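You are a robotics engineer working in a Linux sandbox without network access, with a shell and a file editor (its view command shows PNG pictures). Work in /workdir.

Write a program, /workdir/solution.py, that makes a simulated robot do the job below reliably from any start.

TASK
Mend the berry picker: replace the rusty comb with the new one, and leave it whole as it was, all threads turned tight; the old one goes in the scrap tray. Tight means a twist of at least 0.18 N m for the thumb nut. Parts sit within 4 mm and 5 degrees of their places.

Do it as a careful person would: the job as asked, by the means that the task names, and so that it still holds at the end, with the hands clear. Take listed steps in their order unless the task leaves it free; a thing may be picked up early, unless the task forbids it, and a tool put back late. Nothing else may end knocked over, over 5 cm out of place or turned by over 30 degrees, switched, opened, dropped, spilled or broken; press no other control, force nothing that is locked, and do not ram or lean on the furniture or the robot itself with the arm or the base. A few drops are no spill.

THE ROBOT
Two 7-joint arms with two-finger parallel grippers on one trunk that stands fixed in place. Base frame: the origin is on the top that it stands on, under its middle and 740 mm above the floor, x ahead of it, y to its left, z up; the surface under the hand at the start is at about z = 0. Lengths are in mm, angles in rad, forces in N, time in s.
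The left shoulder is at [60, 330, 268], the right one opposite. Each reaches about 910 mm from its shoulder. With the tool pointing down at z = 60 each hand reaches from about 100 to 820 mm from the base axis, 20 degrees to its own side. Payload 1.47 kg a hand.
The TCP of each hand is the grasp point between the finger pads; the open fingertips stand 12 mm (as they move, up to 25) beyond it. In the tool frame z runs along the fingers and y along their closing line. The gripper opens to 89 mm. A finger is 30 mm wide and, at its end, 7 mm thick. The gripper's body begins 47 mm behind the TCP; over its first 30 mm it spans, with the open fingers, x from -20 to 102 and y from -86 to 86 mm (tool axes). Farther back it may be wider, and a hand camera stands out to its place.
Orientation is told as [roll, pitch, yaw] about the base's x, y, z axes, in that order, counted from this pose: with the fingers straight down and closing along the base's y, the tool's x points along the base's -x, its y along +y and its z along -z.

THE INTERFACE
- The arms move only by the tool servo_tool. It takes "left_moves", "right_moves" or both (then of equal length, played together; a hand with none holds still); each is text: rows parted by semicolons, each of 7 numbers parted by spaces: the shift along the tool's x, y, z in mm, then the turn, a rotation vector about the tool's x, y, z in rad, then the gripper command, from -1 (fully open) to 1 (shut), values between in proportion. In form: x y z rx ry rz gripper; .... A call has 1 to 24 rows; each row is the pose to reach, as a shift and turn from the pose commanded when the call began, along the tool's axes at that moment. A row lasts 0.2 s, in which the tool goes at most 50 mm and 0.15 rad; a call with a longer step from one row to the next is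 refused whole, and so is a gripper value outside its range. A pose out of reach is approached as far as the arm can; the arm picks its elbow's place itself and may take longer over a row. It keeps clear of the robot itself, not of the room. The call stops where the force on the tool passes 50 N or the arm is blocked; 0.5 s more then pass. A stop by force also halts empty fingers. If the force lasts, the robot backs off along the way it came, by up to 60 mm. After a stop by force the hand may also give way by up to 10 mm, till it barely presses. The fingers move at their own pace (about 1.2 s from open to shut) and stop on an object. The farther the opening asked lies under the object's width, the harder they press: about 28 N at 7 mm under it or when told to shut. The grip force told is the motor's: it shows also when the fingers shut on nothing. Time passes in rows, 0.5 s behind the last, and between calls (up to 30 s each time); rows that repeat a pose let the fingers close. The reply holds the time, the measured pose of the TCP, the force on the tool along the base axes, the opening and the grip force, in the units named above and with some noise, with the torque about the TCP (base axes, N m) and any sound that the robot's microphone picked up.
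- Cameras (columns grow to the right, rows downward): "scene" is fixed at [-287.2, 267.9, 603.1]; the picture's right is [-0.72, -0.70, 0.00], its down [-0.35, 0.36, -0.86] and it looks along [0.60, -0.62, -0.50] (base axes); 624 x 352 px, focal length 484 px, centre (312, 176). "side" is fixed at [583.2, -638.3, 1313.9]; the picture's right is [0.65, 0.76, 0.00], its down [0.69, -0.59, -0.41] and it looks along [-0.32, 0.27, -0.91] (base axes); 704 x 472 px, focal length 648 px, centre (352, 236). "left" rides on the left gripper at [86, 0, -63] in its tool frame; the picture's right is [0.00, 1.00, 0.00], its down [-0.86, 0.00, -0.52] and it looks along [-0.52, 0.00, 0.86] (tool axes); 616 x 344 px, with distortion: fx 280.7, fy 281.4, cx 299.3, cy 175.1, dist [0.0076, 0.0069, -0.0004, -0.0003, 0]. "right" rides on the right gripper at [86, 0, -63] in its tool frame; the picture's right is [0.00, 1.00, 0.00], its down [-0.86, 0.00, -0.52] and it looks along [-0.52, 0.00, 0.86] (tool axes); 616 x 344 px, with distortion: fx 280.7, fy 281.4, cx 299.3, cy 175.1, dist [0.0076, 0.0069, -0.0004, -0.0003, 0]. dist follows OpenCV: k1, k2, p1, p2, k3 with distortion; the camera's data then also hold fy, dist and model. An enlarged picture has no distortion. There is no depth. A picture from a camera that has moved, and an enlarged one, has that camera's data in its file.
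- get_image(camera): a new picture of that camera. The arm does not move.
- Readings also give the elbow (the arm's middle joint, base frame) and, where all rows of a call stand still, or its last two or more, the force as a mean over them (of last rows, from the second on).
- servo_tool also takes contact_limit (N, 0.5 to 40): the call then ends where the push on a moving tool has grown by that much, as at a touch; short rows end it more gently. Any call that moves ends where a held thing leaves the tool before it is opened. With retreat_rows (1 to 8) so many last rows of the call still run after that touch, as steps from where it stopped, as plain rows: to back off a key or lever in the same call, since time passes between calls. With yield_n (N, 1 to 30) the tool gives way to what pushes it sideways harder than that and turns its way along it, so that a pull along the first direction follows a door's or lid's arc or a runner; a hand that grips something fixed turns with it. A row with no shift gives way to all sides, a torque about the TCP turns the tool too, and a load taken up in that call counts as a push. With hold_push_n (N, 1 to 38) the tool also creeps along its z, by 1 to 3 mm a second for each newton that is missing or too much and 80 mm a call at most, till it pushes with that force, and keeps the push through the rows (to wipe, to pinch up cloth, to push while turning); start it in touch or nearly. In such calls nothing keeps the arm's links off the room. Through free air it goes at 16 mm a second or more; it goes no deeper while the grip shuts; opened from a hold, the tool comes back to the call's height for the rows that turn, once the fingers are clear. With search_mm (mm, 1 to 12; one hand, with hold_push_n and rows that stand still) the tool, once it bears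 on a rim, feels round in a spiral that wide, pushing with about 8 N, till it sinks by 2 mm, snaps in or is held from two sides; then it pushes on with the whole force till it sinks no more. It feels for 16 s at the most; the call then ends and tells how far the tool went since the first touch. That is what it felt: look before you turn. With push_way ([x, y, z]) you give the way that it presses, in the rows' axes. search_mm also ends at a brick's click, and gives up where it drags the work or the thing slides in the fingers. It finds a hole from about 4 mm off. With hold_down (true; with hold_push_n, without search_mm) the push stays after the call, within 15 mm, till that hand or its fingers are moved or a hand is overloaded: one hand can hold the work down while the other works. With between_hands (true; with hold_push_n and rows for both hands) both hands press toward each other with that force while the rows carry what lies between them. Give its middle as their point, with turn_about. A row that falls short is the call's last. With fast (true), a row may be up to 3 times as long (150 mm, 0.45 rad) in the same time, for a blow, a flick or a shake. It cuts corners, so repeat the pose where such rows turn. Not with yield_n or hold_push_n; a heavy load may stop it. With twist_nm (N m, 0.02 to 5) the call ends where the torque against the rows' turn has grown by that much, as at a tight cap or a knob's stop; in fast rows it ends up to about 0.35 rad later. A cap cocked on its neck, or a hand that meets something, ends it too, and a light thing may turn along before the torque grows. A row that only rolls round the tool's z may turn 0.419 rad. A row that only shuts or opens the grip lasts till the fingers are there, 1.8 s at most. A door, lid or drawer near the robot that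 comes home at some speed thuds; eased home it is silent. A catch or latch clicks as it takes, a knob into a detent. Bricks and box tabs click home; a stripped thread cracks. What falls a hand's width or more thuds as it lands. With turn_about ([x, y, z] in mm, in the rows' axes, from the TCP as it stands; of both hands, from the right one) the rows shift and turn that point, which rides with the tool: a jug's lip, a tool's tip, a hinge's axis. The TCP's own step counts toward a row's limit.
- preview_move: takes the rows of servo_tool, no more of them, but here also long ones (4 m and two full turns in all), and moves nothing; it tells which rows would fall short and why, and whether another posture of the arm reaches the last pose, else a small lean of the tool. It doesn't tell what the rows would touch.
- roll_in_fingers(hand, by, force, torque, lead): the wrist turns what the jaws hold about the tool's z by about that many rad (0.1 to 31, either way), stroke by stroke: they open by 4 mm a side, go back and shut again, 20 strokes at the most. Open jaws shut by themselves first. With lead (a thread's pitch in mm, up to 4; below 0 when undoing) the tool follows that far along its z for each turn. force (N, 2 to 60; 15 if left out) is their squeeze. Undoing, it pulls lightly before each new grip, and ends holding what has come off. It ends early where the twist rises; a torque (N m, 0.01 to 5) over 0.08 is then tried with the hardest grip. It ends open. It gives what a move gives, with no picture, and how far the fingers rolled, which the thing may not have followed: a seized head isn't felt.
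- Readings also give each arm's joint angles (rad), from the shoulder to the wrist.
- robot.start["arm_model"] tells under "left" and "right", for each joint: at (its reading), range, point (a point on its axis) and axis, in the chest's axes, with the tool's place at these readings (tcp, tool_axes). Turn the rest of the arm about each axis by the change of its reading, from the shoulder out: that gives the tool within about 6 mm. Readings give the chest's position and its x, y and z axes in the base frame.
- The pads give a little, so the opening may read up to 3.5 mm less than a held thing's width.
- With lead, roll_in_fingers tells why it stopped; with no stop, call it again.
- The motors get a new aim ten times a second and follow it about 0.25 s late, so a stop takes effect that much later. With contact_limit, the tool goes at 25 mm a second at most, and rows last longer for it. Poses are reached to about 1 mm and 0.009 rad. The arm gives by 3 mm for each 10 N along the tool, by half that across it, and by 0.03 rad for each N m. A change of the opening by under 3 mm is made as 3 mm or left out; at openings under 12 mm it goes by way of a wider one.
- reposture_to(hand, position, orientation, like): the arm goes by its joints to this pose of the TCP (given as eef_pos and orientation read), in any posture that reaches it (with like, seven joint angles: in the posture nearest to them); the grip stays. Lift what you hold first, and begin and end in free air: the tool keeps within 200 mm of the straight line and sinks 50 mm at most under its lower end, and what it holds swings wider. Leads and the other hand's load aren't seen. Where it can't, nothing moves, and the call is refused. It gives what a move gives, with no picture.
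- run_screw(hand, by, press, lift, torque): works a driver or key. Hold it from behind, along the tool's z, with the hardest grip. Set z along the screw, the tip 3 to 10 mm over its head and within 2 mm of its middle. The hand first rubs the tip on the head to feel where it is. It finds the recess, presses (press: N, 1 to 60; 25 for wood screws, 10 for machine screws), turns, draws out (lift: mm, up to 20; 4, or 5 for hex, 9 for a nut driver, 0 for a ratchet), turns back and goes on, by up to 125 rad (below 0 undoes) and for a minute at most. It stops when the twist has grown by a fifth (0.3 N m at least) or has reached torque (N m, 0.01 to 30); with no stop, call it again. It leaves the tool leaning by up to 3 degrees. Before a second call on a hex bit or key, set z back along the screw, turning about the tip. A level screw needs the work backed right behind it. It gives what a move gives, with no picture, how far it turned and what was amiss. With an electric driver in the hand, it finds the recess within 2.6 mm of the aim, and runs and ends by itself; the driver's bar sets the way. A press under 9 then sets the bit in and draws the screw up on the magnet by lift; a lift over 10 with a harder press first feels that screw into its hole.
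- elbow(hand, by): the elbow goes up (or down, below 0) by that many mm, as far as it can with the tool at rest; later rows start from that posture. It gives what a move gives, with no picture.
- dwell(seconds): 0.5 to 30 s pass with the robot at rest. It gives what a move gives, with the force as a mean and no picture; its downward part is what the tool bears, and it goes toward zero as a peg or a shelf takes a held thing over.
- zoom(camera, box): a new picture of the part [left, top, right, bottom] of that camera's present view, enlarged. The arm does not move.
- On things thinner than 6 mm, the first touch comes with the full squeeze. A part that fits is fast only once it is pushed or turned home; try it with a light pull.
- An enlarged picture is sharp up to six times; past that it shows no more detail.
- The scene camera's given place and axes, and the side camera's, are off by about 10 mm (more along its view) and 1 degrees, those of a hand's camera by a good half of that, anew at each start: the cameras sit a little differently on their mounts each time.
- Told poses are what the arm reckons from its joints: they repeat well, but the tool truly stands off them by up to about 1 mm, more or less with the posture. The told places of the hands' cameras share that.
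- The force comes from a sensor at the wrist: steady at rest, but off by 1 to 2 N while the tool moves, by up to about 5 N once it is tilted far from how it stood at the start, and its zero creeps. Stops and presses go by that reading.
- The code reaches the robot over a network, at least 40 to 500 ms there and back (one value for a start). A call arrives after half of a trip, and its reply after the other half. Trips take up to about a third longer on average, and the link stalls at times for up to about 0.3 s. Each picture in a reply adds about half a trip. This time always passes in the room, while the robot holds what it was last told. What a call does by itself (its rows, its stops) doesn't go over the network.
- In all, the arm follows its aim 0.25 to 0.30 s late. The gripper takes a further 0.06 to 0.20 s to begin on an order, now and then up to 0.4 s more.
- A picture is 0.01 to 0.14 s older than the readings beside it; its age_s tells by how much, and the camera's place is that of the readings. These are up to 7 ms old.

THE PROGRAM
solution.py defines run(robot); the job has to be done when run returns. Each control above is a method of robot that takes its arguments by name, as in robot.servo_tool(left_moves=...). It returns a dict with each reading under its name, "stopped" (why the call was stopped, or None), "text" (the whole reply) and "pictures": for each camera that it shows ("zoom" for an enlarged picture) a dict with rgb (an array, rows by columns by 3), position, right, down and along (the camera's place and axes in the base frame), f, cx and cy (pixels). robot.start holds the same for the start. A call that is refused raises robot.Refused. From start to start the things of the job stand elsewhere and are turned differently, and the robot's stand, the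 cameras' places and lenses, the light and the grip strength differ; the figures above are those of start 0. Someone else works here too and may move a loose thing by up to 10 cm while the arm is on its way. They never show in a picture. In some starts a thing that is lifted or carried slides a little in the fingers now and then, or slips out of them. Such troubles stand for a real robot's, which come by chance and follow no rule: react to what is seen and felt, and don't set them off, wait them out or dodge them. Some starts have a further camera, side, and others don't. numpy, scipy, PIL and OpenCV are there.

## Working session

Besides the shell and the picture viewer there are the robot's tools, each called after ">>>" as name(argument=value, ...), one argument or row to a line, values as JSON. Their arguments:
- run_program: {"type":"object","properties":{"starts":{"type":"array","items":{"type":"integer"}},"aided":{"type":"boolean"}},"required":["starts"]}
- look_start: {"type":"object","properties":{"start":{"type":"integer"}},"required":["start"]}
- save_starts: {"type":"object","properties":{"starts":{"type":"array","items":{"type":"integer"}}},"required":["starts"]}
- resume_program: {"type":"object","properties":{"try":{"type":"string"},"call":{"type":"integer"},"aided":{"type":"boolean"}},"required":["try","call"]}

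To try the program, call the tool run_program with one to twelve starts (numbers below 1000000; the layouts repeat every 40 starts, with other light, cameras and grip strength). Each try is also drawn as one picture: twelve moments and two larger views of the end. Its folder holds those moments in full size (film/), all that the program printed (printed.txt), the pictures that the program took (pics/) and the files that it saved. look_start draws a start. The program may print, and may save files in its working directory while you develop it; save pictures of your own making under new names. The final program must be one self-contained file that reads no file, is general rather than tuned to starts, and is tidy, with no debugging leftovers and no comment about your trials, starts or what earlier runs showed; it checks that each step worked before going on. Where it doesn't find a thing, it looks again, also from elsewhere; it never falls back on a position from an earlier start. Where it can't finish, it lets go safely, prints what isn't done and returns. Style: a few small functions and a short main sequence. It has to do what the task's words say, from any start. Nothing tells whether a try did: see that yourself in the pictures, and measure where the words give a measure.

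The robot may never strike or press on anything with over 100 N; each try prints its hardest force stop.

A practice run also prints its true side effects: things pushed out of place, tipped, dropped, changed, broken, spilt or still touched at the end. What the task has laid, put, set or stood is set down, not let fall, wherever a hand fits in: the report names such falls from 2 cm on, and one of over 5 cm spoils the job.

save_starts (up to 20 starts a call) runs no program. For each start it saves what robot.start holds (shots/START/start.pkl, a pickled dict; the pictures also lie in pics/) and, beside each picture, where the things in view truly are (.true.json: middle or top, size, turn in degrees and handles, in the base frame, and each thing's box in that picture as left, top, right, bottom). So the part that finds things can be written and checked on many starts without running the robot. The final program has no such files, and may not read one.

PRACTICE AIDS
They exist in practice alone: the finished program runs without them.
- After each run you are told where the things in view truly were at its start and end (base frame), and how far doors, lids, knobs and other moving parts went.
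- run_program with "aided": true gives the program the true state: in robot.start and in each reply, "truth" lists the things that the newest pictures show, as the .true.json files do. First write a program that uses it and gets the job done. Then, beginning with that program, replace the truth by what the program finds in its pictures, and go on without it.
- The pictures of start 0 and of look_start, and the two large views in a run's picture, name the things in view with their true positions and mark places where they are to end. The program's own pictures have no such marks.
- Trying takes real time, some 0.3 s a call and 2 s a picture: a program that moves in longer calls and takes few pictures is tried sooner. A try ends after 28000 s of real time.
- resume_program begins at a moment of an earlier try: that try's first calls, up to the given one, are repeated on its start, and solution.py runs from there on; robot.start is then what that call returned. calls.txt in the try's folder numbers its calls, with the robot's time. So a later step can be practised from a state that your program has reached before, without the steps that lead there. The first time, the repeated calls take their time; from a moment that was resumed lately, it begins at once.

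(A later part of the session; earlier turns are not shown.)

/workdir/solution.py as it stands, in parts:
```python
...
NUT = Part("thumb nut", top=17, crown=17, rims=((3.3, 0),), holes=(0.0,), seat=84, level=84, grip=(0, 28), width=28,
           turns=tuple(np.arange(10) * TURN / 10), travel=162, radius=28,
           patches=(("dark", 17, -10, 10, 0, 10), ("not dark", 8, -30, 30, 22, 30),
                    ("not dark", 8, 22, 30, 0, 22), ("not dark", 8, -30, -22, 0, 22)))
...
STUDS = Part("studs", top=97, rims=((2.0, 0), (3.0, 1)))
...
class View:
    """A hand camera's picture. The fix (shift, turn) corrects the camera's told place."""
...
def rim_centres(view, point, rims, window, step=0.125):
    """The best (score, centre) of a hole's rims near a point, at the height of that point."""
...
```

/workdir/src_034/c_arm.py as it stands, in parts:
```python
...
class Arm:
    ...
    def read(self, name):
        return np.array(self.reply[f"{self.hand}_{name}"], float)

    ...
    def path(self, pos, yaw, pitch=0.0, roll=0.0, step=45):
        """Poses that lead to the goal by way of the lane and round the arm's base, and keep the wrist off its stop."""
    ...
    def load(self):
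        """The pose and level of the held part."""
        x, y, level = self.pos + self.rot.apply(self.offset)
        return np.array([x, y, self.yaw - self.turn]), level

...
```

```bash
cd /workdir; cat runs/035_start201/pics/$(ls runs/035_start201/pics | grep json | head -30 | tail -1); python3 - <<'E'
import glob,json,re,os
calls=[l.split() for l in open('/workdir/runs/035_start201/calls.txt')]
pc=[c for c in calls if c[3] in('zoom','get_image')]
fs=sorted(glob.glob('/workdir/runs/035_start201/pics/*.json'),key=lambda f:int(os.path.basename(f).split('_')[0]))
print(len(pc),len(fs))
for c,f in list(zip(pc[::-1],fs[::-1]))[::-1]:
    if 440<int(c[0])<530: print(c,os.path.basename(f))
E
cat dev/zm.py
```

```text
{"position": [311.0, 316.0, 253.4], "right": [1.0, 0.0022, 0.0036], "down": [0.0001, -0.858, 0.5137], "along": [0.0042, -0.5137, -0.858], "f": 1962.0, "cx": 309.9, "cy": 1057.0, "age_s": 0.036}191 195
['441', '818.3', 's', 'zoom'] 488_zoom.json
['442', '818.5', 's', 'zoom'] 489_zoom.json
['448', '826.3', 's', 'zoom'] 495_zoom.json
['452', '833.9', 's', 'zoom'] 499_zoom.json
['466', '851.5', 's', 'zoom'] 514_zoom.json
['471', '860.8', 's', 'zoom'] 519_zoom.json
['488', '881.2', 's', 'zoom'] 536_zoom.json
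['492', '887.2', 's', 'zoom'] 541_zoom.json
['499', '895.6', 's', 'get_image'] 548_right.json
['502', '900.2', 's', 'zoom'] 551_zoom.json
['503', '900.5', 's', 'zoom'] 552_zoom.json
['509', '906.3', 's', 'zoom'] 558_zoom.json
['514', '912.7', 's', 'get_image'] 563_right.json
import sys,pickle,cv2,numpy as np
# zm.py out cols size files : plan views round the expected point
out,cols,size=sys.argv[1],int(sys.argv[2]),int(sys.argv[3]); T=[]
for f in sys.argv[4:]:
    d=pickle.load(open(f,'rb')); im=d['pic']['rgb'][...,::-1]
    h,w=im.shape[:2]; s=size/max(h,w); im=cv2.resize(im,None,fx=s,fy=s,interpolation=cv2.INTER_AREA)
    t=np.zeros((size,size,3),np.uint8); t[:im.shape[0],:im.shape[1]]=im[:size,:size]
    l=(d['point']-d['eye'])@d['axes']; p=(l[:2]/l[2]*d['pic']['f']+[d['pic']['cx'],d['pic']['cy']])*s
    cv2.drawMarker(t,(int(p[0]),int(p[1])),(0,255,0),0,8)
    cv2.putText(t,f.split('runs/')[-1].replace('start','s')[:-4],(3,12),0,.4,(0,255,255),1); T.append(t)
while len(T)%cols: T.append(0*T[0])
cv2.imwrite(out,np.vstack([np.hstack(T[i:i+cols]) for i in range(0,len(T),cols)]))
```

```bash
cd /workdir; cat > dev/mont.py <<'E'
import sys,cv2,numpy as np
out,cols,size=sys.argv[1],int(sys.argv[2]),int(sys.argv[3]); T=[]
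for f in sys.argv[4:]:
    im=cv2.imread(f); h,w=im.shape[:2]; s=size/max(h,w); im=cv2.resize(im,None,fx=s,fy=s,interpolation=cv2.INTER_AREA)
    t=np.zeros((size,size,3),np.uint8); t[:im.shape[0],:im.shape[1]]=im[:size,:size]
    cv2.putText(t,f.split('/')[-1][:-4],(3,12),0,.45,(0,255,255),1); T.append(t)
while len(T)%cols: T.append(0*T[0])
cv2.imwrite(out,np.vstack([np.hstack(T[i:i+cols]) for i in range(0,len(T),cols)]))
E
P=runs/035_start201/pics; python3 dev/mont.py /tmp/m.png 4 330 $P/{495,499,514,519,536,541}_zoom.png $P/548_right.png $P/563_right.png
```

```text
(no output)
```

View /tmp/m.png

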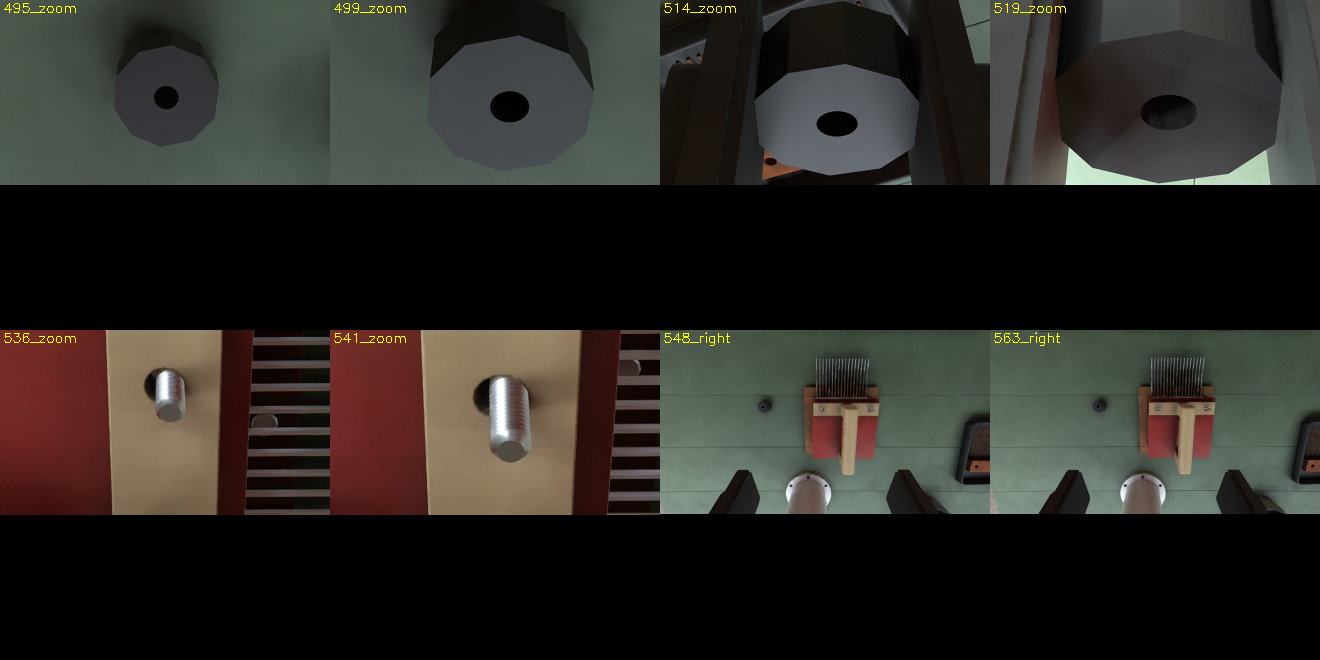

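```bash
cd /workdir; grep -l "did not come down" runs/*/log.txt; python3 - <<'E'
import glob,re
for f in sorted(glob.glob('/workdir/runs/03[0-4]_start*/log.txt')):
    L=open(f).read().split('\n')
    for i,l in enumerate(L):
        if 'in hand thumb nut' in l:
            seq=[]
            for m in L[i+1:i+25]:
                if 'in hand' in m or 'holes' in m or '==' in m: break
                g=re.search(r'feel ([\d.]+) (\w+) \[[^,]*, [^,]*, ([\d.]+)\].* F(\[[^]]*\]) T(\[[^]]*\])',m)
                if g: seq.append('%s %s %s %s %s'%g.groups())
                if 'search' in m: seq.append('SEARCH')
            if len(seq)>=2 and 105<float(seq[0].split()[0])<135:
                print(f.split('/')[-2][-12:], l[:4], re.search(r'\[\[.*?\]\]',l).group(0), ' | '.join(seq))
E
```

```text
runs/034_start119/log.txt
030_start43  503 [[-0.12, 0.25, 0.0]] 119.5 False 125.4 [0.0, -1.2, 0.7] [0.15, 0.01, 0.01] | SEARCH | 112.0 False 117.9 [-0.3, -1.3, 0.5] [0.18, -0.03, 0.01] | 228.0 True 227.8 [0.1, -0.9, 0.4] [0.13, 0.01, 0.02]
030_start43  584 [[-0.25, 0.13, -0.0]] 119.5 False 124.9 [-0.1, -1.2, -0.5] [0.09, 0.03, 0.03] | SEARCH | 112.0 False 118.1 [-0.1, -0.1, 0.2] [0.04, 0.03, 0.0] | 228.0 True 227.9 [-0.1, -0.7, -0.3] [0.09, -0.01, 0.02]
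030_start47  479 [[-0.12, 0.25, -0.0]] 119.5 True 118.8 [0.3, -0.9, 0.0] [0.05, 0.12, 0.01] | 112.0 False 117.5 [-0.3, -0.8, 1.1] [0.01, -0.02, 0.01] | 228.0 True 228.3 [0.2, -0.2, 0.6] [0.01, 0.04, 0.0]
030_start59  511 [[-1.11, -0.89, -0.0]] 119.4 False 124.2 [0.1, -0.2, -0.3] [0.11, 0.02, 0.03] | SEARCH
030_start64  710 [[0.25, 0.25, 0.0]] 119.5 True 119.2 [0.4, -1.1, 0.1] [0.15, 0.03, 0.01] | 112.0 False 117.6 [0.5, -1.1, 0.2] [0.19, 0.07, 0.0] | 228.0 True 227.8 [0.5, -0.8, 0.6] [0.11, 0.05, 0.0]
030_start64  781 [[-0.38, 0.25, 0.0]] 119.6 False 125.2 [0.9, -0.5, 0.3] [0.13, 0.07, 0.0] | SEARCH | 112.1 False 118.2 [0.6, 0.2, 0.5] [0.02, 0.1, -0.01] | 228.0 True 228.0 [0.5, -0.7, 0.1] [0.08, 0.08, 0.0]
030_start67  528 [[-0.75, -0.38, -0.0]] 119.5 False 123.8 [-0.2, 0.4, 0.2] [-0.01, -0.04, -0.02] | SEARCH | 112.0 False 116.7 [2.7, -1.2, 0.3] [-0.1, -0.15, 0.0]
033_start100  542 [[0.62, 0.38, 0.0]] 119.6 True 119.2 [0.7, 0.1, -0.7] [0.06, 0.06, -0.03] | 112.1 False 118.1 [2.6, 2.9, -1.3] [0.03, 0.09, -0.04] | 228.0 True 228.3 [0.9, -0.1, -0.5] [0.05, 0.13, -0.03]
033_start100  618 [[-0.01, 0.75, 0.0]] 119.5 False 122.3 [0.7, 0.7, -1.2] [-0.02, 0.05, -0.02] | SEARCH | 112.0 False 118.0 [-0.9, 0.0, -0.8] [-0.01, -0.09, -0.05] | 228.0 True 227.7 [0.7, 0.7, -0.9] [-0.07, 0.09, -0.02]
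033_start102  495 [[0.0, -1.0, -0.0]] 119.5 True 119.8 [1.9, -1.3, 0.4] [-0.08, 0.06, 0.01] | 112.0 True 116.4 [-0.4, -3.9, 6.3] [-0.14, 0.08, 0.0] | 228.0 True 228.3 [0.6, 0.1, 0.6] [0.01, 0.09, 0.0]
033_start102  570 [[0.62, 0.0, -0.0]] 119.5 True 119.7 [0.1, 0.0, 0.6] [0.02, 0.02, 0.01] | 112.0 False 118.0 [-0.3, -0.1, 1.1] [0.02, -0.04, 0.01] | 228.0 True 227.7 [0.4, 0.3, 0.7] [-0.05, 0.07, 0.0]
033_start103  469 [[0.25, -1.0, -0.0]] 119.5 False 125.1 [-1.9, 0.6, 0.1] [-0.1, -0.3, 0.01] | SEARCH | 112.0 False 117.8 [-1.8, 0.2, -0.1] [-0.05, -0.25, 0.03] | 228.0 True 227.3 [-1.8, 0.4, -0.4] [-0.08, -0.27, 0.0]
033_start103  554 [[-0.37, -1.0, 0.0]] 119.6 False 125.0 [-2.0, -0.2, 0.2] [-0.06, -0.28, 0.03] | SEARCH | 112.1 False 117.8 [-1.6, 0.8, 0.1] [-0.11, -0.21, 0.03] | 228.0 True 227.1 [-1.5, 0.2, -0.6] [-0.03, -0.22, 0.02]
033_start105  484 [[-0.87, -1.25, -0.01]] 119.5 True 120.0 [-0.2, 0.3, 0.1] [-0.06, -0.07, 0.0] | 112.0 False 117.4 [0.2, 0.3, 0.8] [-0.02, 0.06, 0.0] | 228.0 True 227.9 [0.2, 0.5, 0.2] [-0.09, 0.01, 0.0]
033_start105  562 [[-0.74, -1.5, -0.0]] 119.4 True 120.3 [0.3, 0.3, 0.0] [-0.04, 0.02, 0.0] | 111.9 False 118.3 [-0.1, 0.3, 0.4] [-0.04, -0.02, 0.0] | 228.0 True 228.3 [-0.1, 0.9, 0.1] [-0.14, -0.03, 0.0]
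033_start108  454 [[-0.62, -1.88, 0.01]] 119.6 True 119.3 [0.2, -0.2, 0.4] [0.01, 0.06, -0.03] | 112.1 False 117.9 [0.4, -0.6, 0.8] [0.07, 0.15, 0.01] | 228.0 True 227.9 [0.0, -0.4, 0.7] [0.05, 0.02, -0.03]
033_start108  540 [[-0.11, -1.0, 0.0]] 119.6 True 120.0 [0.1, -0.4, 0.5] [0.06, 0.03, -0.05] | 112.1 False 117.4 [0.0, -0.1, 0.6] [0.01, -0.03, -0.03] | 228.0 True 228.4 [0.0, -0.3, 0.7] [0.04, 0.02, -0.04]
033_start109  459 [[-1.0, -0.37, 0.0]] 119.6 False 125.7 [-0.3, -0.4, -0.2] [-0.02, 0.03, 0.01] | SEARCH | 112.1 False 119.0 [2.3, 3.3, -0.3] [0.05, -0.14, 0.01] | 228.0 True 228.2 [0.1, 0.4, 0.3] [-0.06, 0.01, 0.0]
033_start109  541 [[-0.12, 0.38, -0.0]] 119.5 False 125.3 [-0.1, 0.1, 0.6] [-0.02, -0.02, 0.01] | SEARCH | 112.0 False 117.8 [-0.5, 0.3, 0.8] [-0.04, -0.04, 0.0] | 228.0 True 228.2 [-0.3, 0.0, 0.5] [-0.01, -0.03, 0.0]
033_start111  439 [[0.35, 2.13, 0.0]] 119.4 True 119.6 [-0.1, 0.5, -0.4] [-0.14, -0.02, 0.0] | 111.9 False 117.8 [-1.5, -1.0, -0.2] [-0.12, 0.13, 0.03] | 228.0 True 228.0 [0.0, 0.7, -0.2] [-0.13, -0.03, 0.0]
033_start111  523 [[-0.39, 1.75, 0.01]] 119.5 True 120.2 [0.3, 1.0, -0.5] [-0.19, 0.01, 0.01] | 112.0 False 117.4 [0.3, 0.6, -0.3] [-0.18, 0.0, 0.03] | 228.0 True 228.1 [0.3, 1.0, -0.4] [-0.2, 0.02, 0.01]
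033_start112  432 [[-3.5, 0.76, -0.01]] 119.6 False 124.6 [0.7, -0.7, -0.6] [-0.01, 0.11, 0.02] | SEARCH | 112.1 False 119.9 [0.3, 0.7, 0.0] [-0.01, 0.14, 0.0] | 228.0 True 227.2 [0.8, 0.2, -0.4] [-0.03, 0.12, 0.01]
033_start112  511 [[-1.75, 1.62, 0.0]] 119.5 True 120.8 [0.6, -0.3, -0.6] [0.03, 0.08, 0.02] | 112.0 False 118.2 [1.0, 0.0, -0.2] [0.01, 0.12, 0.03] | 228.0 True 228.2 [0.7, -0.1, -0.4] [0.02, 0.09, 0.03]
033_start116  439 [[0.13, -1.75, 0.0]] 119.6 False 124.8 [-0.1, 0.0, 0.3] [0.0, -0.01, -0.01] | SEARCH | 112.1 False 117.3 [0.2, 0.1, 0.2] [0.02, -0.01, -0.01] | 228.0 True 227.6 [0.1, 0.1, -0.1] [-0.01, 0.02, -0.01]
033_start116  522 [[0.15, -2.12, 0.01]] 119.5 True 119.9 [-0.1, -0.1, -0.3] [0.01, 0.0, -0.02] | 112.0 False 117.2 [-0.1, -0.6, -0.5] [0.1, -0.15, -0.02] | 228.0 True 228.0 [0.0, 0.0, -0.1] [-0.01, 0.03, -0.01]
033_start117  443 [[-1.25, -0.5, -0.01]] 119.6 True 120.0 [0.5, -0.1, 0.1] [-0.04, 0.0, -0.01] | 112.1 False 118.0 [0.7, -0.1, 0.4] [-0.02, 0.04, -0.06] | 228.0 True 227.7 [0.3, 0.1, 0.1] [-0.01, 0.0, 0.0]
033_start117  522 [[-1.73, -1.4, 0.0]] 119.5 True 119.6 [0.2, 0.1, -0.3] [-0.03, 0.01, 0.0] | 112.0 False 118.0 [0.4, 0.4, 0.2] [-0.01, 0.1, -0.01] | 228.0 True 227.8 [0.2, 0.3, 0.0] [-0.06, 0.0, 0.0]
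033_start118  486 [[-1.75, -0.37, -0.0]] 119.5 False 124.5 [0.9, 0.9, 0.4] [-0.01, 0.03, -0.01] | SEARCH
033_start118  567 [[-1.87, -0.38, -0.0]] 119.5 False 124.4 [0.3, 0.6, 1.0] [-0.01, 0.05, -0.01] | SEARCH | 112.0 False 117.5 [0.3, 0.0, 1.3] [0.0, 0.0, -0.02] | 228.0 True 227.8 [0.9, 0.3, 0.8] [-0.04, 0.11, -0.01]
034_start110  743 [[-0.99, 1.01, 0.0]] 119.6 False 124.9 [-0.6, 0.8, 0.8] [-0.1, -0.06, 0.01] | SEARCH | 112.1 False 117.3 [-0.6, 0.8, 0.7] [-0.09, -0.05, 0.0] | 228.0 True 227.7 [-0.6, 0.7, 0.5] [-0.1, -0.07, 0.01]
034_start110  838 [[1.0, 1.62, -0.0]] 119.6 True 119.3 [0.2, 0.8, 0.0] [-0.14, -0.02, 0.02] | 112.1 False 118.4 [-0.1, 0.9, 0.6] [-0.13, -0.03, 0.03] | 228.0 True 227.6 [-0.2, 0.8, 0.2] [-0.09, 0.0, 0.01]
034_start119  635 [[-1.0, -0.26, -0.0]] 125.9 False 131.0 [-0.1, -0.5, 0.3] [0.18, -0.04, -0.01] | SEARCH | 118.4 False 123.8 [0.5, -0.2, 0.1] [0.09, 0.05, -0.02] | 228.0 True 227.8 [0.1, -0.9, 0.2] [0.14, 0.0, -0.01]
034_start119  798 [[0.0, -0.75, -0.01]] 119.5 True 119.6 [0.3, -0.1, -0.4] [0.02, 0.02, -0.01] | 112.0 True 111.9 [0.5, -0.5, -0.4] [0.06, 0.05, -0.01] | 228.0 True 227.5 [0.1, -0.3, -0.4] [0.05, -0.01, -0.01]
034_start119  957 [[0.37, 0.25, 0.0]] 106.2 False 112.7 [-0.3, -0.9, 0.7] [0.08, -0.08, -0.01] | SEARCH | 98.7 True 99.1 [0.2, 0.2, -0.3] [0.02, 0.02, -0.01] | 228.0 True 228.0 [0.5, 0.0, -0.2] [0.01, 0.05, -0.02]
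034_start86  576 [[1.0, -0.75, 0.01]] 119.5 True 119.5 [-0.8, -0.4, 1.4] [0.08, -0.15, -0.01] | 112.0 False 117.8 [-0.8, -0.6, 2.0] [0.08, -0.1, -0.01] | 228.0 True 228.5 [-0.5, -0.6, 1.7] [0.12, -0.09, -0.01]
034_start86  648 [[1.25, -0.88, 0.01]] 119.5 True 119.7 [-0.5, 0.0, 1.0] [0.1, -0.16, 0.01] | 112.0 False 118.2 [-1.0, -0.5, 1.4] [0.13, -0.16, 0.01] | 228.0 True 227.9 [-1.2, -0.4, 1.1] [0.09, -0.21, -0.01]
034_start88  531 [[-0.14, 1.5, -0.01]] 119.6 True 119.9 [-0.6, -2.1, -1.1] [0.28, -0.09, 0.01] | 112.1 False 117.8 [-0.7, -1.8, -0.5] [0.24, -0.13, 0.02] | 228.0 True 228.0 [-0.8, -2.1, -0.9] [0.27, -0.1, 0.01]
034_start88  610 [[0.62, 0.88, 0.0]] 119.5 False 122.2 [0.0, -2.3, -0.7] [0.24, -0.07, 0.0] | SEARCH | 112.0 False 118.0 [-0.1, -1.9, -0.3] [0.24, -0.03, 0.02] | 228.0 True 228.2 [-0.4, -2.1, -0.6] [0.27, -0.06, 0.0]
034_start92  571 [[0.13, 0.5, 0.0]] 119.6 False 124.8 [-0.3, -0.2, 0.8] [0.02, -0.02, 0.03] | SEARCH | 112.1 False 117.1 [-0.8, 0.9, 0.1] [-0.11, -0.04, 0.01] | 228.0 True 227.7 [-0.3, -0.2, -0.3] [0.03, -0.02, 0.02]
034_start99  449 [[-1.75, 1.0, 0.01]] 119.5 False 125.1 [-0.3, 0.5, 0.6] [0.01, -0.06, -0.02] | SEARCH | 112.0 False 118.0 [-0.3, 0.3, 1.0] [0.01, -0.07, 0.0] | 228.0 True 227.8 [-0.2, 0.4, 0.8] [-0.04, -0.04, -0.01]
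034_start99  532 [[-2.13, 0.74, -0.01]] 119.4 False 124.1 [0.1, 0.0, 0.6] [0.06, 0.0, -0.01] | SEARCH | 111.9 False 117.1 [0.1, -0.3, 1.3] [0.06, -0.02, -0.01] | 228.0 True 227.8 [-0.2, -0.3, 1.1] [0.05, -0.03, 0.0]
```

```bash
cd /workdir; cat > dev/picmap.py <<'E'
import glob,os,json
def picmap(run):
    calls=[l.split() for l in open(f'/workdir/runs/{run}/calls.txt')]
    pc=[c for c in calls if c[3] in('zoom','get_image')]
    fs=sorted(glob.glob(f'/workdir/runs/{run}/pics/*.json'),key=lambda f:int(os.path.basename(f).split('_')[0]))
    fs=[f for f in fs if not f.endswith('.true.json')]
    return {int(c[0]):f[:-5] for c,f in zip(pc[::-1],fs[::-1])}
E
python3 - <<'E'
import sys; sys.path.insert(0,'/workdir/dev')
from picmap import *
import subprocess
L=[]
for run,cs in (('035_start204',(599,603,617,621,635,639)),('035_start211',(485,489,503,507,523,527))):
    m=picmap(run); ks=sorted(m)
    for c in cs:
        k=min(ks,key=lambda k:abs(k-c)); L.append(m[k]+'.png'); print(run,k,m[k],json.load(open(m[k]+'.json'))['position'])
subprocess.run(['python3','dev/mont.py','/tmp/m.png','3','420']+L)
E
python3 - <<'E'
import cv2
im=cv2.imread('/tmp/m.png'); import numpy as np
cv2.imwrite('/tmp/m.png',np.vstack([im[i*420:i*420+240] for i in range(4)]))
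E
```

```text
035_start204 599 /workdir/runs/035_start204/pics/653_zoom [502.9, -256.0, 255.9]
035_start204 603 /workdir/runs/035_start204/pics/658_zoom [502.4, -258.5, 141.5]
035_start204 617 /workdir/runs/035_start204/pics/672_zoom [500.6, -257.6, 254.3]
035_start204 621 /workdir/runs/035_start204/pics/676_zoom [312.3, 292.1, 250.6]
035_start204 635 /workdir/runs/035_start204/pics/690_zoom [311.2, 291.6, 290.8]
035_start204 639 /workdir/runs/035_start204/pics/694_zoom [311.8, 293.6, 232.3]
035_start211 484 /workdir/runs/035_start211/pics/538_right [309.5, 208.1, 375.7]
035_start211 489 /workdir/runs/035_start211/pics/544_zoom [418.5, -65.8, 252.7]
035_start211 503 /workdir/runs/035_start211/pics/558_zoom [417.3, -66.3, 253.4]
035_start211 507 /workdir/runs/035_start211/pics/562_zoom [309.7, 381.8, 254.4]
035_start211 523 /workdir/runs/035_start211/pics/579_zoom [309.4, 381.6, 290.7]
035_start211 527 /workdir/runs/035_start211/pics/583_zoom [310.3, 384.9, 231.7]
```

View /tmp/m.png

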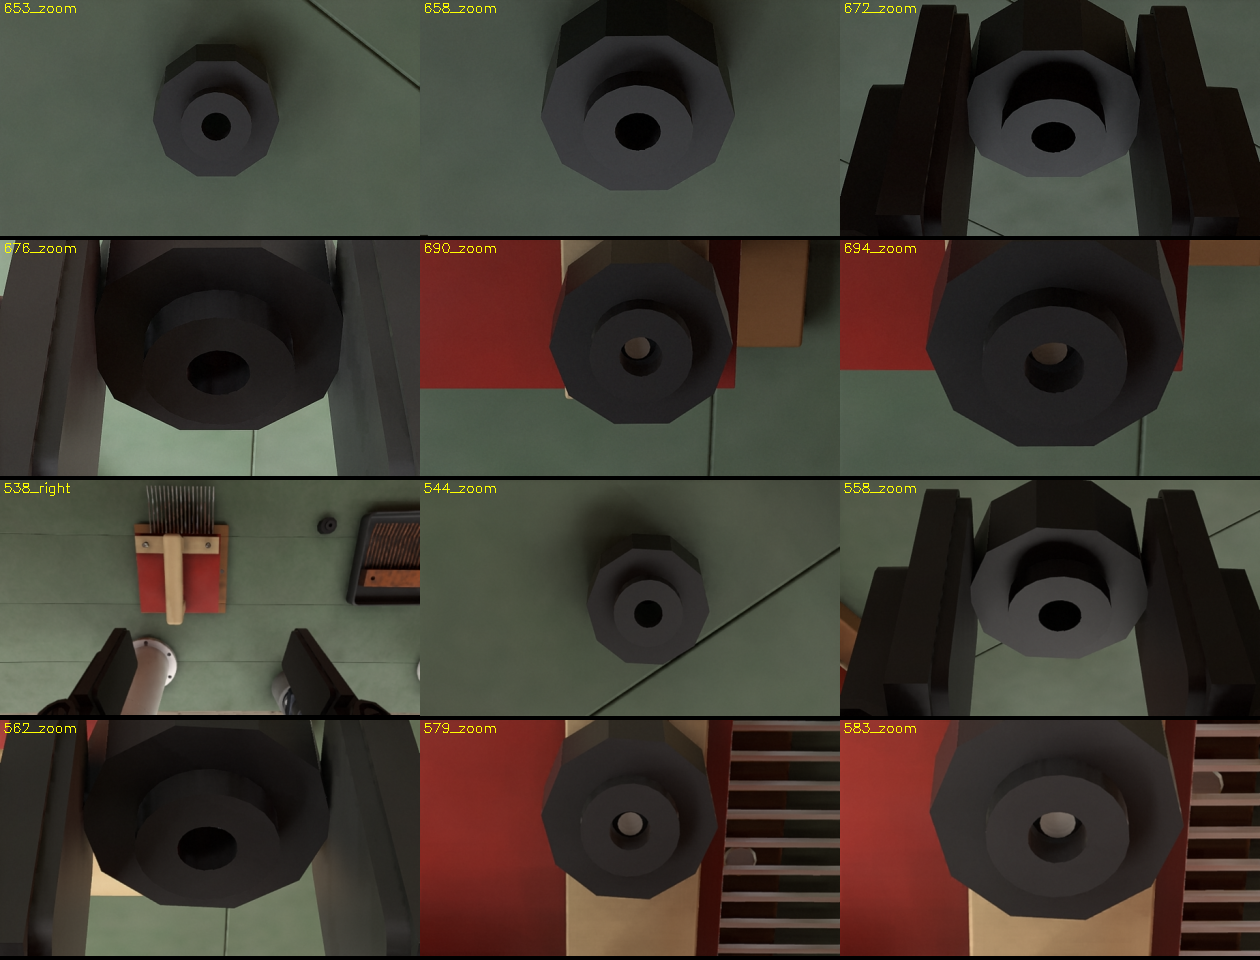

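```bash
cd /workdir; for s in 204 211; do echo $s; awk 'NR>=95 && NR<=330{printf "%s:%.1f:%s ", $1, $2-p, substr($4,1,2)} {p=$2}' runs/035_start$s/calls.txt | fold -w 230; echo; done; grep -H TROUBLE runs/02[2-9]_*/log.txt runs/03[03]_*/log.txt | sed -E 's/runs\///; s/\/log.txt//; s/ F\[.*\] w/ w/' | grep -E "slipped|w0\.|w[0-9]\." | cut -c1-170; ls -d runs/02[2-9]_* runs/03[03]_* | cut -c6-8 | uniq -c
```

```text
204
95:1.6:se 96:0.9:se 97:1.1:dw 98:1.1:dw 99:0.2:zo 100:0.2:zo 101:0.9:se 102:1.0:se 103:1.0:se 104:5.3:se 105:1.5:se 106:2.6:se 107:1.1:dw 108:0.9:se 109:2.6:se 110:0.9:se 111:2.6:se 112:1.1:dw 113:0.9:se 114:3.0:se 115:1.2:dw 116:
0.8:se 117:2.6:se 118:1.1:dw 119:1.5:se 120:1.2:se 121:0.1:pr 122:1.5:se 123:1.0:se 124:1.2:dw 125:0.1:zo 126:0.2:zo 127:1.3:se 128:1.2:dw 129:0.1:zo 130:0.2:zo 131:1.4:se 132:3.0:se 133:1.3:se 134:1.1:dw 135:0.2:zo 136:0.9:se 137
:3.7:se 138:1.1:dw 139:0.2:zo 140:1.1:se 141:1.6:se 142:0.9:se 143:1.1:dw 144:0.9:se 145:1.1:dw 146:0.9:se 147:1.1:dw 148:3.0:se 149:1.7:se 150:8.8:se 151:8.8:se 152:8.7:se 153:8.7:se 154:8.8:se 155:9.0:se 156:8.5:se 157:8.0:se 15
8:8.7:se 159:8.2:se 160:8.9:se 161:1.4:se 162:1.1:dw 163:0.9:se 164:1.1:dw 165:1.7:se 166:1.2:se 167:1.1:dw 168:1.1:dw 169:0.2:zo 170:5.5:se 171:2.1:se 172:1.1:dw 173:1.2:dw 174:0.1:zo 175:5.5:se 176:3.5:se 177:3.1:se 178:1.2:dw 1
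79:1.2:se 180:1.9:se 181:1.0:se 182:4.5:se 183:1.2:se 184:1.2:dw 185:0.1:zo 186:0.9:se 187:3.7:se 188:1.1:dw 189:0.2:zo 190:1.1:se 191:1.7:se 192:0.8:se 193:1.2:dw 194:3.0:se 195:1.5:se 196:8.0:se 197:9.0:se 198:8.0:se 199:8.4:se 
200:8.2:se 201:8.9:se 202:8.2:se 203:8.8:se 204:8.1:se 205:9.0:se 206:8.1:se 207:8.8:se 208:1.5:se 209:1.2:dw 210:0.8:se 211:1.1:dw 212:1.7:se 213:1.2:se 214:1.1:dw 215:1.1:dw 216:0.2:zo 217:2.8:se 218:1.1:dw 219:1.7:se 220:1.0:se
 221:0.9:se 222:3.8:se 223:1.1:dw 224:0.2:ge 225:0.3:pr 226:1.9:se 227:2.7:se 228:1.1:dw 229:0.2:zo 230:0.9:se 231:0.9:se 232:2.2:se 233:1.2:dw 234:0.1:ge 235:0.3:pr 236:1.9:se 237:5.4:se 238:1.1:dw 239:0.1:zo 240:1.0:se 241:5.2:s
e 242:1.2:dw 243:0.1:zo 244:1.4:se 245:0.8:se 246:0.9:se 247:1.1:dw 248:0.8:se 249:1.2:dw 250:3.0:se 251:1.7:se 252:1.8:se 253:1.2:dw 254:1.1:dw 255:0.1:zo 256:4.6:se 257:1.1:dw 258:1.1:dw 259:0.2:zo 260:5.5:se 261:3.5:se 262:3.3:
se 263:1.1:dw 264:1.5:se 265:1.8:se 266:0.1:pr 267:5.1:se 268:1.1:dw 269:0.2:zo 270:0.2:zo 271:1.1:se 272:0.9:se 273:0.8:se 274:1.2:dw 275:0.8:se 276:1.2:dw 277:0.8:se 278:1.2:dw 279:3.0:se 280:1.7:se 281:2.0:se 282:0.9:se 283:1.1
:dw 284:1.1:dw 285:0.2:zo 286:0.2:zo 287:5.7:se 288:0.8:se 289:1.2:dw 290:1.1:dw 291:0.2:zo 292:0.2:zo 293:5.5:se 294:1.3:se 295:3.3:se 296:1.1:dw 297:1.3:se 298:1.4:se 299:0.2:pr 300:4.6:se 301:1.2:dw 302:0.1:zo 303:0.2:zo 304:1.
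2:se 305:1.0:se 306:1.0:se 307:1.1:dw 308:0.9:se 309:1.2:dw 310:0.8:se 311:1.1:dw 312:3.1:se 313:1.6:se 314:2.1:se 315:1.3:se 316:1.1:dw 317:1.1:dw 318:0.2:zo 319:0.2:zo 320:5.6:se 321:0.8:se 322:1.2:dw 323:1.1:dw 324:0.1:zo 325:0
.2:zo 326:5.6:se 327:1.4:se 328:2.3:se 329:1.1:dw 330:1.5:se 
211
95:1.4:dw 96:0.4:zo 97:0.7:zo 98:2.0:se 99:3.4:se 100:1.5:se 101:1.5:dw 102:0.4:zo 103:1.6:se 104:4.1:se 105:1.4:dw 106:0.5:zo 107:1.6:se 108:2.2:se 109:1.2:se 110:1.4:dw 111:3.4:se 112:1.8:se 113:8.8:se 114:9.0:se 115:9.3:se 116:
9.0:se 117:9.0:se 118:9.2:se 119:9.6:se 120:8.6:se 121:8.8:se 122:8.6:se 123:9.2:se 124:1.8:se 125:1.5:dw 126:1.2:se 127:1.4:dw 128:2.1:se 129:1.3:se 130:1.5:dw 131:1.5:dw 132:0.4:zo 133:6.1:se 134:1.7:se 135:1.5:dw 136:1.4:dw 137
:0.4:zo 138:6.0:se 139:3.8:se 140:3.3:se 141:1.4:dw 142:1.8:se 143:2.2:se 144:1.4:se 145:4.3:se 146:1.6:se 147:1.5:dw 148:0.4:zo 149:1.4:se 150:4.0:se 151:1.5:dw 152:0.4:zo 153:1.6:se 154:2.0:se 155:1.2:se 156:1.4:dw 157:3.4:se 15
8:2.0:se 159:8.4:se 160:8.5:se 161:9.3:se 162:9.0:se 163:9.2:se 164:9.2:se 165:9.2:se 166:9.7:se 167:9.0:se 168:8.5:se 169:9.2:se 170:2.4:se 171:1.5:dw 172:1.1:se 173:1.5:dw 174:2.0:se 175:1.3:se 176:1.5:dw 177:1.5:dw 178:0.4:zo 1
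79:6.0:se 180:1.5:se 181:1.4:dw 182:1.4:dw 183:0.5:zo 184:6.0:se 185:3.9:se 186:3.3:se 187:1.4:dw 188:1.8:se 189:2.2:se 190:0.4:pr 191:5.9:se 192:1.2:se 193:1.4:dw 194:0.5:zo 195:0.7:zo 196:1.7:se 197:1.2:se 198:1.2:se 199:1.4:dw 
200:3.4:se 201:2.0:se 202:2.4:se 203:1.2:se 204:1.4:dw 205:1.5:dw 206:0.4:zo 207:0.6:zo 208:6.3:se 209:1.6:se 210:1.4:dw 211:1.4:dw 212:0.5:zo 213:0.7:zo 214:6.0:se 215:1.8:se 216:3.5:se 217:1.4:dw 218:1.8:se 219:1.8:se 220:0.5:pr
 221:5.5:se 222:1.4:dw 223:0.4:zo 224:0.7:zo 225:1.7:se 226:1.2:se 227:1.4:se 228:1.4:dw 229:3.5:se 230:2.0:se 231:2.4:se 232:1.8:se 233:1.5:dw 234:1.4:dw 235:0.5:zo 236:0.6:zo 237:5.6:se 238:1.5:dw 239:1.5:dw 240:0.4:zo 241:0.7:z
o 242:6.1:se 243:1.7:se 244:3.5:se 245:1.4:dw 246:1.8:se 247:1.8:se 248:1.8:se 249:5.4:se 250:1.4:dw 251:0.5:ge 252:3.7:pr 253:5.1:se 254:1.5:dw 255:0.4:zo 256:0.7:zo 257:3.0:se 258:1.2:se 259:2.4:se 260:1.4:dw 261:4.3:se 262:2.0:
se 263:5.3:se 264:1.2:se 265:1.4:dw 266:1.4:dw 267:0.5:zo 268:0.7:zo 269:0.6:pr 270:4.0:se 271:1.5:dw 272:1.4:dw 273:0.5:zo 274:0.6:zo 275:6.2:se 276:1.6:se 277:3.5:se 278:1.4:dw 279:1.8:se 280:2.2:se 281:1.8:se 282:3.4:se 283:1.4
:dw 284:0.4:ge 285:3.7:pr 286:4.3:se 287:1.4:dw 288:0.5:zo 289:0.6:zo 290:0.7:pr 291:2.1:se 292:2.8:se 293:1.4:dw 294:0.4:zo 295:0.6:zo 296:1.5:se 297:5.4:se 298:1.4:dw 299:0.4:zo 300:0.7:zo 301:1.8:se 302:1.3:se 303:1.2:se 304:1.
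5:dw 305:3.3:se 306:2.5:se 307:2.0:se 308:1.4:dw 309:1.4:dw 310:0.5:zo 311:0.6:zo 312:2.3:se 313:2.6:se 314:2.1:se 315:1.5:dw 316:1.4:dw 317:0.5:zo 318:0.6:zo 319:1.5:se 320:1.1:se 321:1.4:dw 322:1.2:se 323:1.4:dw 324:1.2:se 325:1
.5:dw 326:2.9:se 327:4.7:se 328:3.9:se 329:1.4:dw 330:1.8:se 
022_start42: 188  376.4   TROUBLE the left hand did not get to [291. 182. 190.] [297.2, 124.6, 189.7] [0.002, 0.004, 1.545] w0.0 g22.3 
022_start43: 245  616.1   TROUBLE the right hand did not get to [ 216. -194.  139.] [248.0, 184.4, 88.9] [-0.004, 0.003, -1.581] w0.0 g20.9 
022_start43: 272  663.2   TROUBLE the right hand did not get to [ 216. -194.  139.] [243.1, 197.7, 86.8] [0.0, 0.004, -1.586] w0.0 g21.6 
022_start45: 245  522.0   TROUBLE the right hand did not get to [ 414. -166.  139.] [283.2, 192.5, 98.4] [-0.007, -0.003, -1.543] w0.0 g22.4 
022_start48: 429  789.9   TROUBLE the handle has slipped out [385.0, -18.1, 179.9] [0.0, -0.002, 0.53] w0.0 g22.5 
022_start49: 261  537.0   TROUBLE the right hand did not get to [ 309. -148.  139.] [267.5, 180.1, 91.1] [-0.004, 0.0, 1.648] w0.0 g17.6 
022_start49: 294  584.5   TROUBLE the right hand did not get to [ 309. -148.  139.] [263.9, 184.7, 90.3] [0.01, 0.002, -1.511] w0.0 g22.6 
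022_start54: 262  536.6   TROUBLE the right hand did not get to [ 274. -510.  140.] [296.5, -477.6, 140.2] [0.005, 0.003, -1.325] w0.0 g22.1 
022_start61:  91  252.1   TROUBLE the thumb nut has slipped out [432.6, -417.7, 56.9] [-0.004, -0.002, 2.557] w0.0 g22.5 
022_start61: 112  296.0   TROUBLE the jaws did not shut squarely on the thumb nut [432.4, -417.6, 28.1] [0.002, 0.0, -2.155] w0.0 g22.3 
029_start50: 338  651.1   TROUBLE the right hand did not get to [265. 248. 153.] [265.2, 248.5, 153.1] [-0.005, 0.005, -1.596] w0.0 g17.7 
029_start54:  90  213.7   TROUBLE the thumb nut has slipped out [292.7, 175.3, 138.4] [0.007, -0.004, 1.676] w0.0 g23.0 
029_start61: 282  680.6   TROUBLE the rusty comb has slipped out [309.9, 249.6, 150.8] [-0.002, 0.004, 1.573] w0.0 g20.7 
029_start75: 544 1161.8   TROUBLE the jaws did not shut squarely on the thumb nut [416.2, -452.7, 28.1] [0.0, 0.002, -2.262] w0.0 g21.8 
030_start46: 135  263.8   TROUBLE the right hand did not get to [ 408. -175.  190.] [270.5, 146.2, 189.4] [0.007, 0.002, -1.281] w0.0 g21.5 
030_start47: 559 1118.5   TROUBLE the right hand did not get to [311. 203. 190.] [310.5, 204.2, 190.5] [0.005, 0.002, -1.564] w0.0 g22.7 
030_start52: 214  463.7   TROUBLE the handle has slipped out [279.5, 248.4, 192.1] [0.002, 0.002, 3.138] w0.0 g22.9 
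030_start52: 352  673.7   TROUBLE the right hand did not get to [ 430. -251.  195.] [270.4, 143.9, 195.3] [0.0, 0.002, -2.531] w0.0 g22.7 
030_start53: 135  263.4   TROUBLE the right hand did not get to [ 436. -405.  190.] [270.4, -40.4, 189.9] [0.009, -0.003, -0.999] w0.0 g22.3 
030_start55: 168  426.5   TROUBLE the handle has slipped out [363.3, 30.2, 101.9] [-0.002, 0.002, 0.577] w0.0 g21.2 
030_start55: 300  622.5   TROUBLE the rusty comb has slipped out [335.0, -496.4, 44.9] [-0.007, 0.0, -1.958] w0.0 g19.6 
030_start55: 394  770.7   TROUBLE the left hand did not get to [ 170. -102.  135.] [170.5, -103.0, 135.0] [0.0, 0.004, -1.569] w0.0 g22.6 
030_start55: 519  940.2   TROUBLE the left hand did not get to [ 212. -100.  209.] [211.8, -100.5, 209.3] [-0.002, 0.0, -0.007] w0.0 g22.6 
030_start57: 335  635.6   TROUBLE the new comb has slipped out [207.6, -238.5, 40.8] [0.007, -0.002, 2.778] w0.0 g23.3 
030_start59:  83  227.9   TROUBLE the left hand did not get to [320. 105. 190.] [224.8, -55.9, 189.9] [-0.002, 0.005, 1.108] w0.0 g22.5 
030_start59: 432  897.2   TROUBLE the left hand did not get to [ 202. -101.  172.] [202.0, -100.1, 172.4] [0.004, -0.004, 0.001] w0.0 g21.5 
030_start59: 463  951.1   TROUBLE the left hand did not get to [ 172. -146.  190.] [173.9, -146.4, 189.3] [0.0, -0.009, 1.592] w0.0 g20.3 
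030_start59:1605 2123.3   TROUBLE the left hand did not get to a height of 190 [172.4, -145.4, 190.0] [0.007, -0.003, 1.885] w0.0 g21.8 
030_start64: 314  600.1   TROUBLE the left hand did not get to [170. -99. 137.] [169.8, -99.4, 136.8] [0.0, -0.002, 1.567] w0.0 g22.8 
030_start67: 458  881.7   TROUBLE the left hand did not get to [ 171. -146.  134.] [171.0, -146.0, 134.2] [0.0, -0.006, 1.572] w0.0 g22.7 
030_start75: 143  310.4   TROUBLE the thumb nut has slipped out [432.9, -417.2, 128.2] [-0.005, 0.002, -0.585] w0.0 g22.7 
033_start100: 373  814.8   TROUBLE the jaws did not shut squarely on the hood [357.3, 65.3, 89.6] [0.0, -0.002, -0.372] w0.0 g20.0 
033_start102: 209  470.7   TROUBLE the right hand did not get to a height of 192 [279.7, 250.3, 187.8] [0.0, -0.003, -3.138] w0.0 g21.8 
033_start105:  90  222.2   TROUBLE the thumb nut has slipped out [287.3, 183.7, 129.6] [-0.003, -0.005, 1.689] w0.0 g22.3 
033_start110: 251  537.3   TROUBLE the right hand did not get to [ 301. -473.  150.] [299.7, -466.8, 149.1] [-0.002, -0.002, 2.077] w0.0 g22.4 
     12 022
      1 023
      1 024
      1 025
      1 026
      4 027
      4 028
     12 029
     12 030
     12 033
```

```bash
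cd /workdir; cat > /tmp/t1.py <<'E'
import sys; sys.path.insert(0,'/workdir'); sys.path.insert(0,'/workdir/dev')
from picmap import *
from solution import *
from PIL import Image
def load(f):
    d=json.load(open(f+'.json')); d={k:np.array(v) if isinstance(v,list) else v for k,v in d.items()}
    d['rgb']=np.array(Image.open(f+'.png').convert('RGB')); return d
m=picmap('035_start201')
for c,z in ((441,97),(442,97),(448,17),(452,17),(466,179),(471,179),(488,107),(492,107)):
    p=load(m[c]); v=View(p,np.zeros(6)); h,w=p['rgb'].shape[:2]
    ray=v.axes@np.r_[(np.array([w/2,h/2])-v.centre)/v.focal,1]; pt=v.eye+ray*(z-v.eye[2])/ray[2]
    print(c,p['position'],p['right'],pt.round(1),[(round(float(s),2),q.round(1).tolist()) for s,q in rim_centres(v,pt,STUDS.rims if z==97 else NUT.rims,12)[:4]])
E
python3 /tmp/t1.py; for s in 204 205 206 207; do awk '{t[NR]=sprintf("%s:%.1f:%s ", $1, $2-p, substr($4,1,2)); p=$2} /roll_/ && !d {d=NR} END{for(i=d-48;i<d-12;i++) printf "%s",t[i]; print ""}' runs/035_start$s/calls.txt; done
```

```text
441 [311.1 315.6 253. ] [ 1.     -0.0018  0.0049] [312.  297.2  97. ] [(0.44, [312.7, 295.6, 97.0]), (0.25, [313.7, 296.4, 97.0]), (0.23, [310.7, 299.7, 97.0]), (0.23, [321.1, 294.4, 97.0])]
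442 [311.1 315.6 253. ] [ 1.     -0.0018  0.0048] [312.5 200.2  97. ] [(0.54, [312.9, 197.7, 97.0]), (0.28, [321.3, 194.4, 97.0]), (0.23, [302.6, 194.4, 97.0]), (0.22, [317.8, 205.3, 97.0])]
448 [ 463.8 -283.   253. ] [-0.4104 -0.9119  0.0025] [ 386.2 -249.5   17. ] [(0.67, [384.8, -249.3, 17.0]), (0.27, [401.6, -254.9, 17.0]), (0.25, [402.1, -252.7, 17.0]), (0.2, [382.3, -231.7, 17.0])]
452 [ 466.3 -283.7  142.4] [-0.4152 -0.9098 -0.0029] [ 383.9 -245.6   17. ] [(0.48, [379.7, -246.9, 17.0]), (0.21, [392.4, -259.7, 17.0]), (0.2, [375.0, -235.4, 17.0]), (0.19, [392.1, -245.1, 17.0])]
466 [ 467.2 -281.7  254. ] [-0.4135 -0.9105  0.005 ] [ 379.9 -242.4  179. ] [(0.33, [370.2, -241.4, 179.0]), (0.32, [370.8, -239.9, 179.0]), (0.23, [390.1, -243.2, 179.0]), (0.21, [383.8, -255.2, 179.0])]
471 [310.2 385.4 254.8] [1.0e+00 3.4e-03 3.0e-04] [310.9 284.7 179. ] [(0.27, [313.3, 279.7, 179.0]), (0.25, [313.2, 281.0, 179.0]), (0.2, [306.9, 299.0, 179.0]), (0.2, [312.4, 293.8, 179.0])]
488 [310.9 381.8 291.4] [ 1.     -0.0016  0.0013] [311.6 295.5 107. ] [(0.46, [310.6, 303.6, 107.0]), (0.35, [313.0, 303.6, 107.0]), (0.31, [315.3, 303.8, 107.0]), (0.27, [312.6, 298.8, 107.0])]
492 [308.8 393.2 231.7] [ 1.     -0.0012  0.0011] [310.3 301.8 107. ] [(0.31, [315.1, 306.8, 107.0]), (0.29, [310.6, 306.3, 107.0]), (0.29, [318.6, 301.8, 107.0]), (0.28, [318.6, 300.7, 107.0])]
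536:1.6:se 537:1.9:se 538:1.2:dw 539:1.1:dw 540:0.1:zo 541:5.6:se 542:2.6:se 543:1.2:dw 544:1.1:dw 545:0.2:zo 546:1.1:se 547:0.8:se 548:1.2:dw 549:2.7:se 550:1.1:dw 551:1.9:se 552:1.2:dw 553:1.3:se 554:1.2:se 555:1.1:se 556:1.0:se 557:1.1:se 558:1.1:dw 559:0.2:zo 560:0.9:se 561:3.5:se 562:1.1:dw 563:0.1:zo 564:1.2:se 565:1.6:se 566:0.9:se 567:1.1:dw 568:3.1:se 569:1.4:se 570:8.4:se 571:8.5:se 
462:3.2:se 463:1.6:se 464:2.0:se 465:1.3:dw 466:1.3:dw 467:0.3:zo 468:6.6:se 469:3.4:se 470:1.2:dw 471:1.3:dw 472:0.3:zo 473:1.3:se 474:1.0:se 475:1.3:dw 476:2.6:se 477:2.4:se 478:1.2:dw 479:1.7:se 480:1.4:se 481:1.2:se 482:1.4:se 483:1.2:se 484:1.2:dw 485:0.3:zo 486:1.2:se 487:3.6:se 488:1.3:dw 489:0.3:zo 490:1.3:se 491:1.9:se 492:1.0:se 493:1.5:dw 494:3.3:se 495:1.8:se 496:8.4:se 497:9.0:se 
453:0.4:zo 454:5.8:se 455:2.2:se 456:1.4:dw 457:1.4:dw 458:0.4:zo 459:1.4:se 460:1.1:se 461:1.3:dw 462:2.9:se 463:1.3:dw 464:2.2:se 465:1.4:dw 466:1.4:se 467:1.5:se 468:1.3:se 469:1.3:se 470:1.4:se 471:1.3:dw 472:0.3:zo 473:1.3:se 474:3.6:se 475:1.4:dw 476:0.3:zo 477:1.6:se 478:1.9:se 479:1.1:se 480:1.4:dw 481:1.1:se 482:1.3:dw 483:1.1:se 484:1.4:dw 485:3.3:se 486:1.9:se 487:8.8:se 488:8.5:se 
465:1.8:se 466:1.1:dw 467:1.1:dw 468:0.1:zo 469:5.5:se 470:2.4:se 471:1.0:dw 472:1.1:dw 473:0.1:zo 474:1.1:se 475:0.8:se 476:1.1:dw 477:2.4:se 478:2.1:se 479:1.1:dw 480:1.4:se 481:1.3:se 482:1.0:se 483:1.0:se 484:1.1:se 485:1.1:dw 486:0.1:zo 487:0.9:se 488:3.4:se 489:1.1:dw 490:0.1:zo 491:1.0:se 492:1.6:se 493:0.8:se 494:1.1:dw 495:0.8:se 496:1.1:dw 497:3.0:se 498:1.6:se 499:8.1:se 500:8.9:se 
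```

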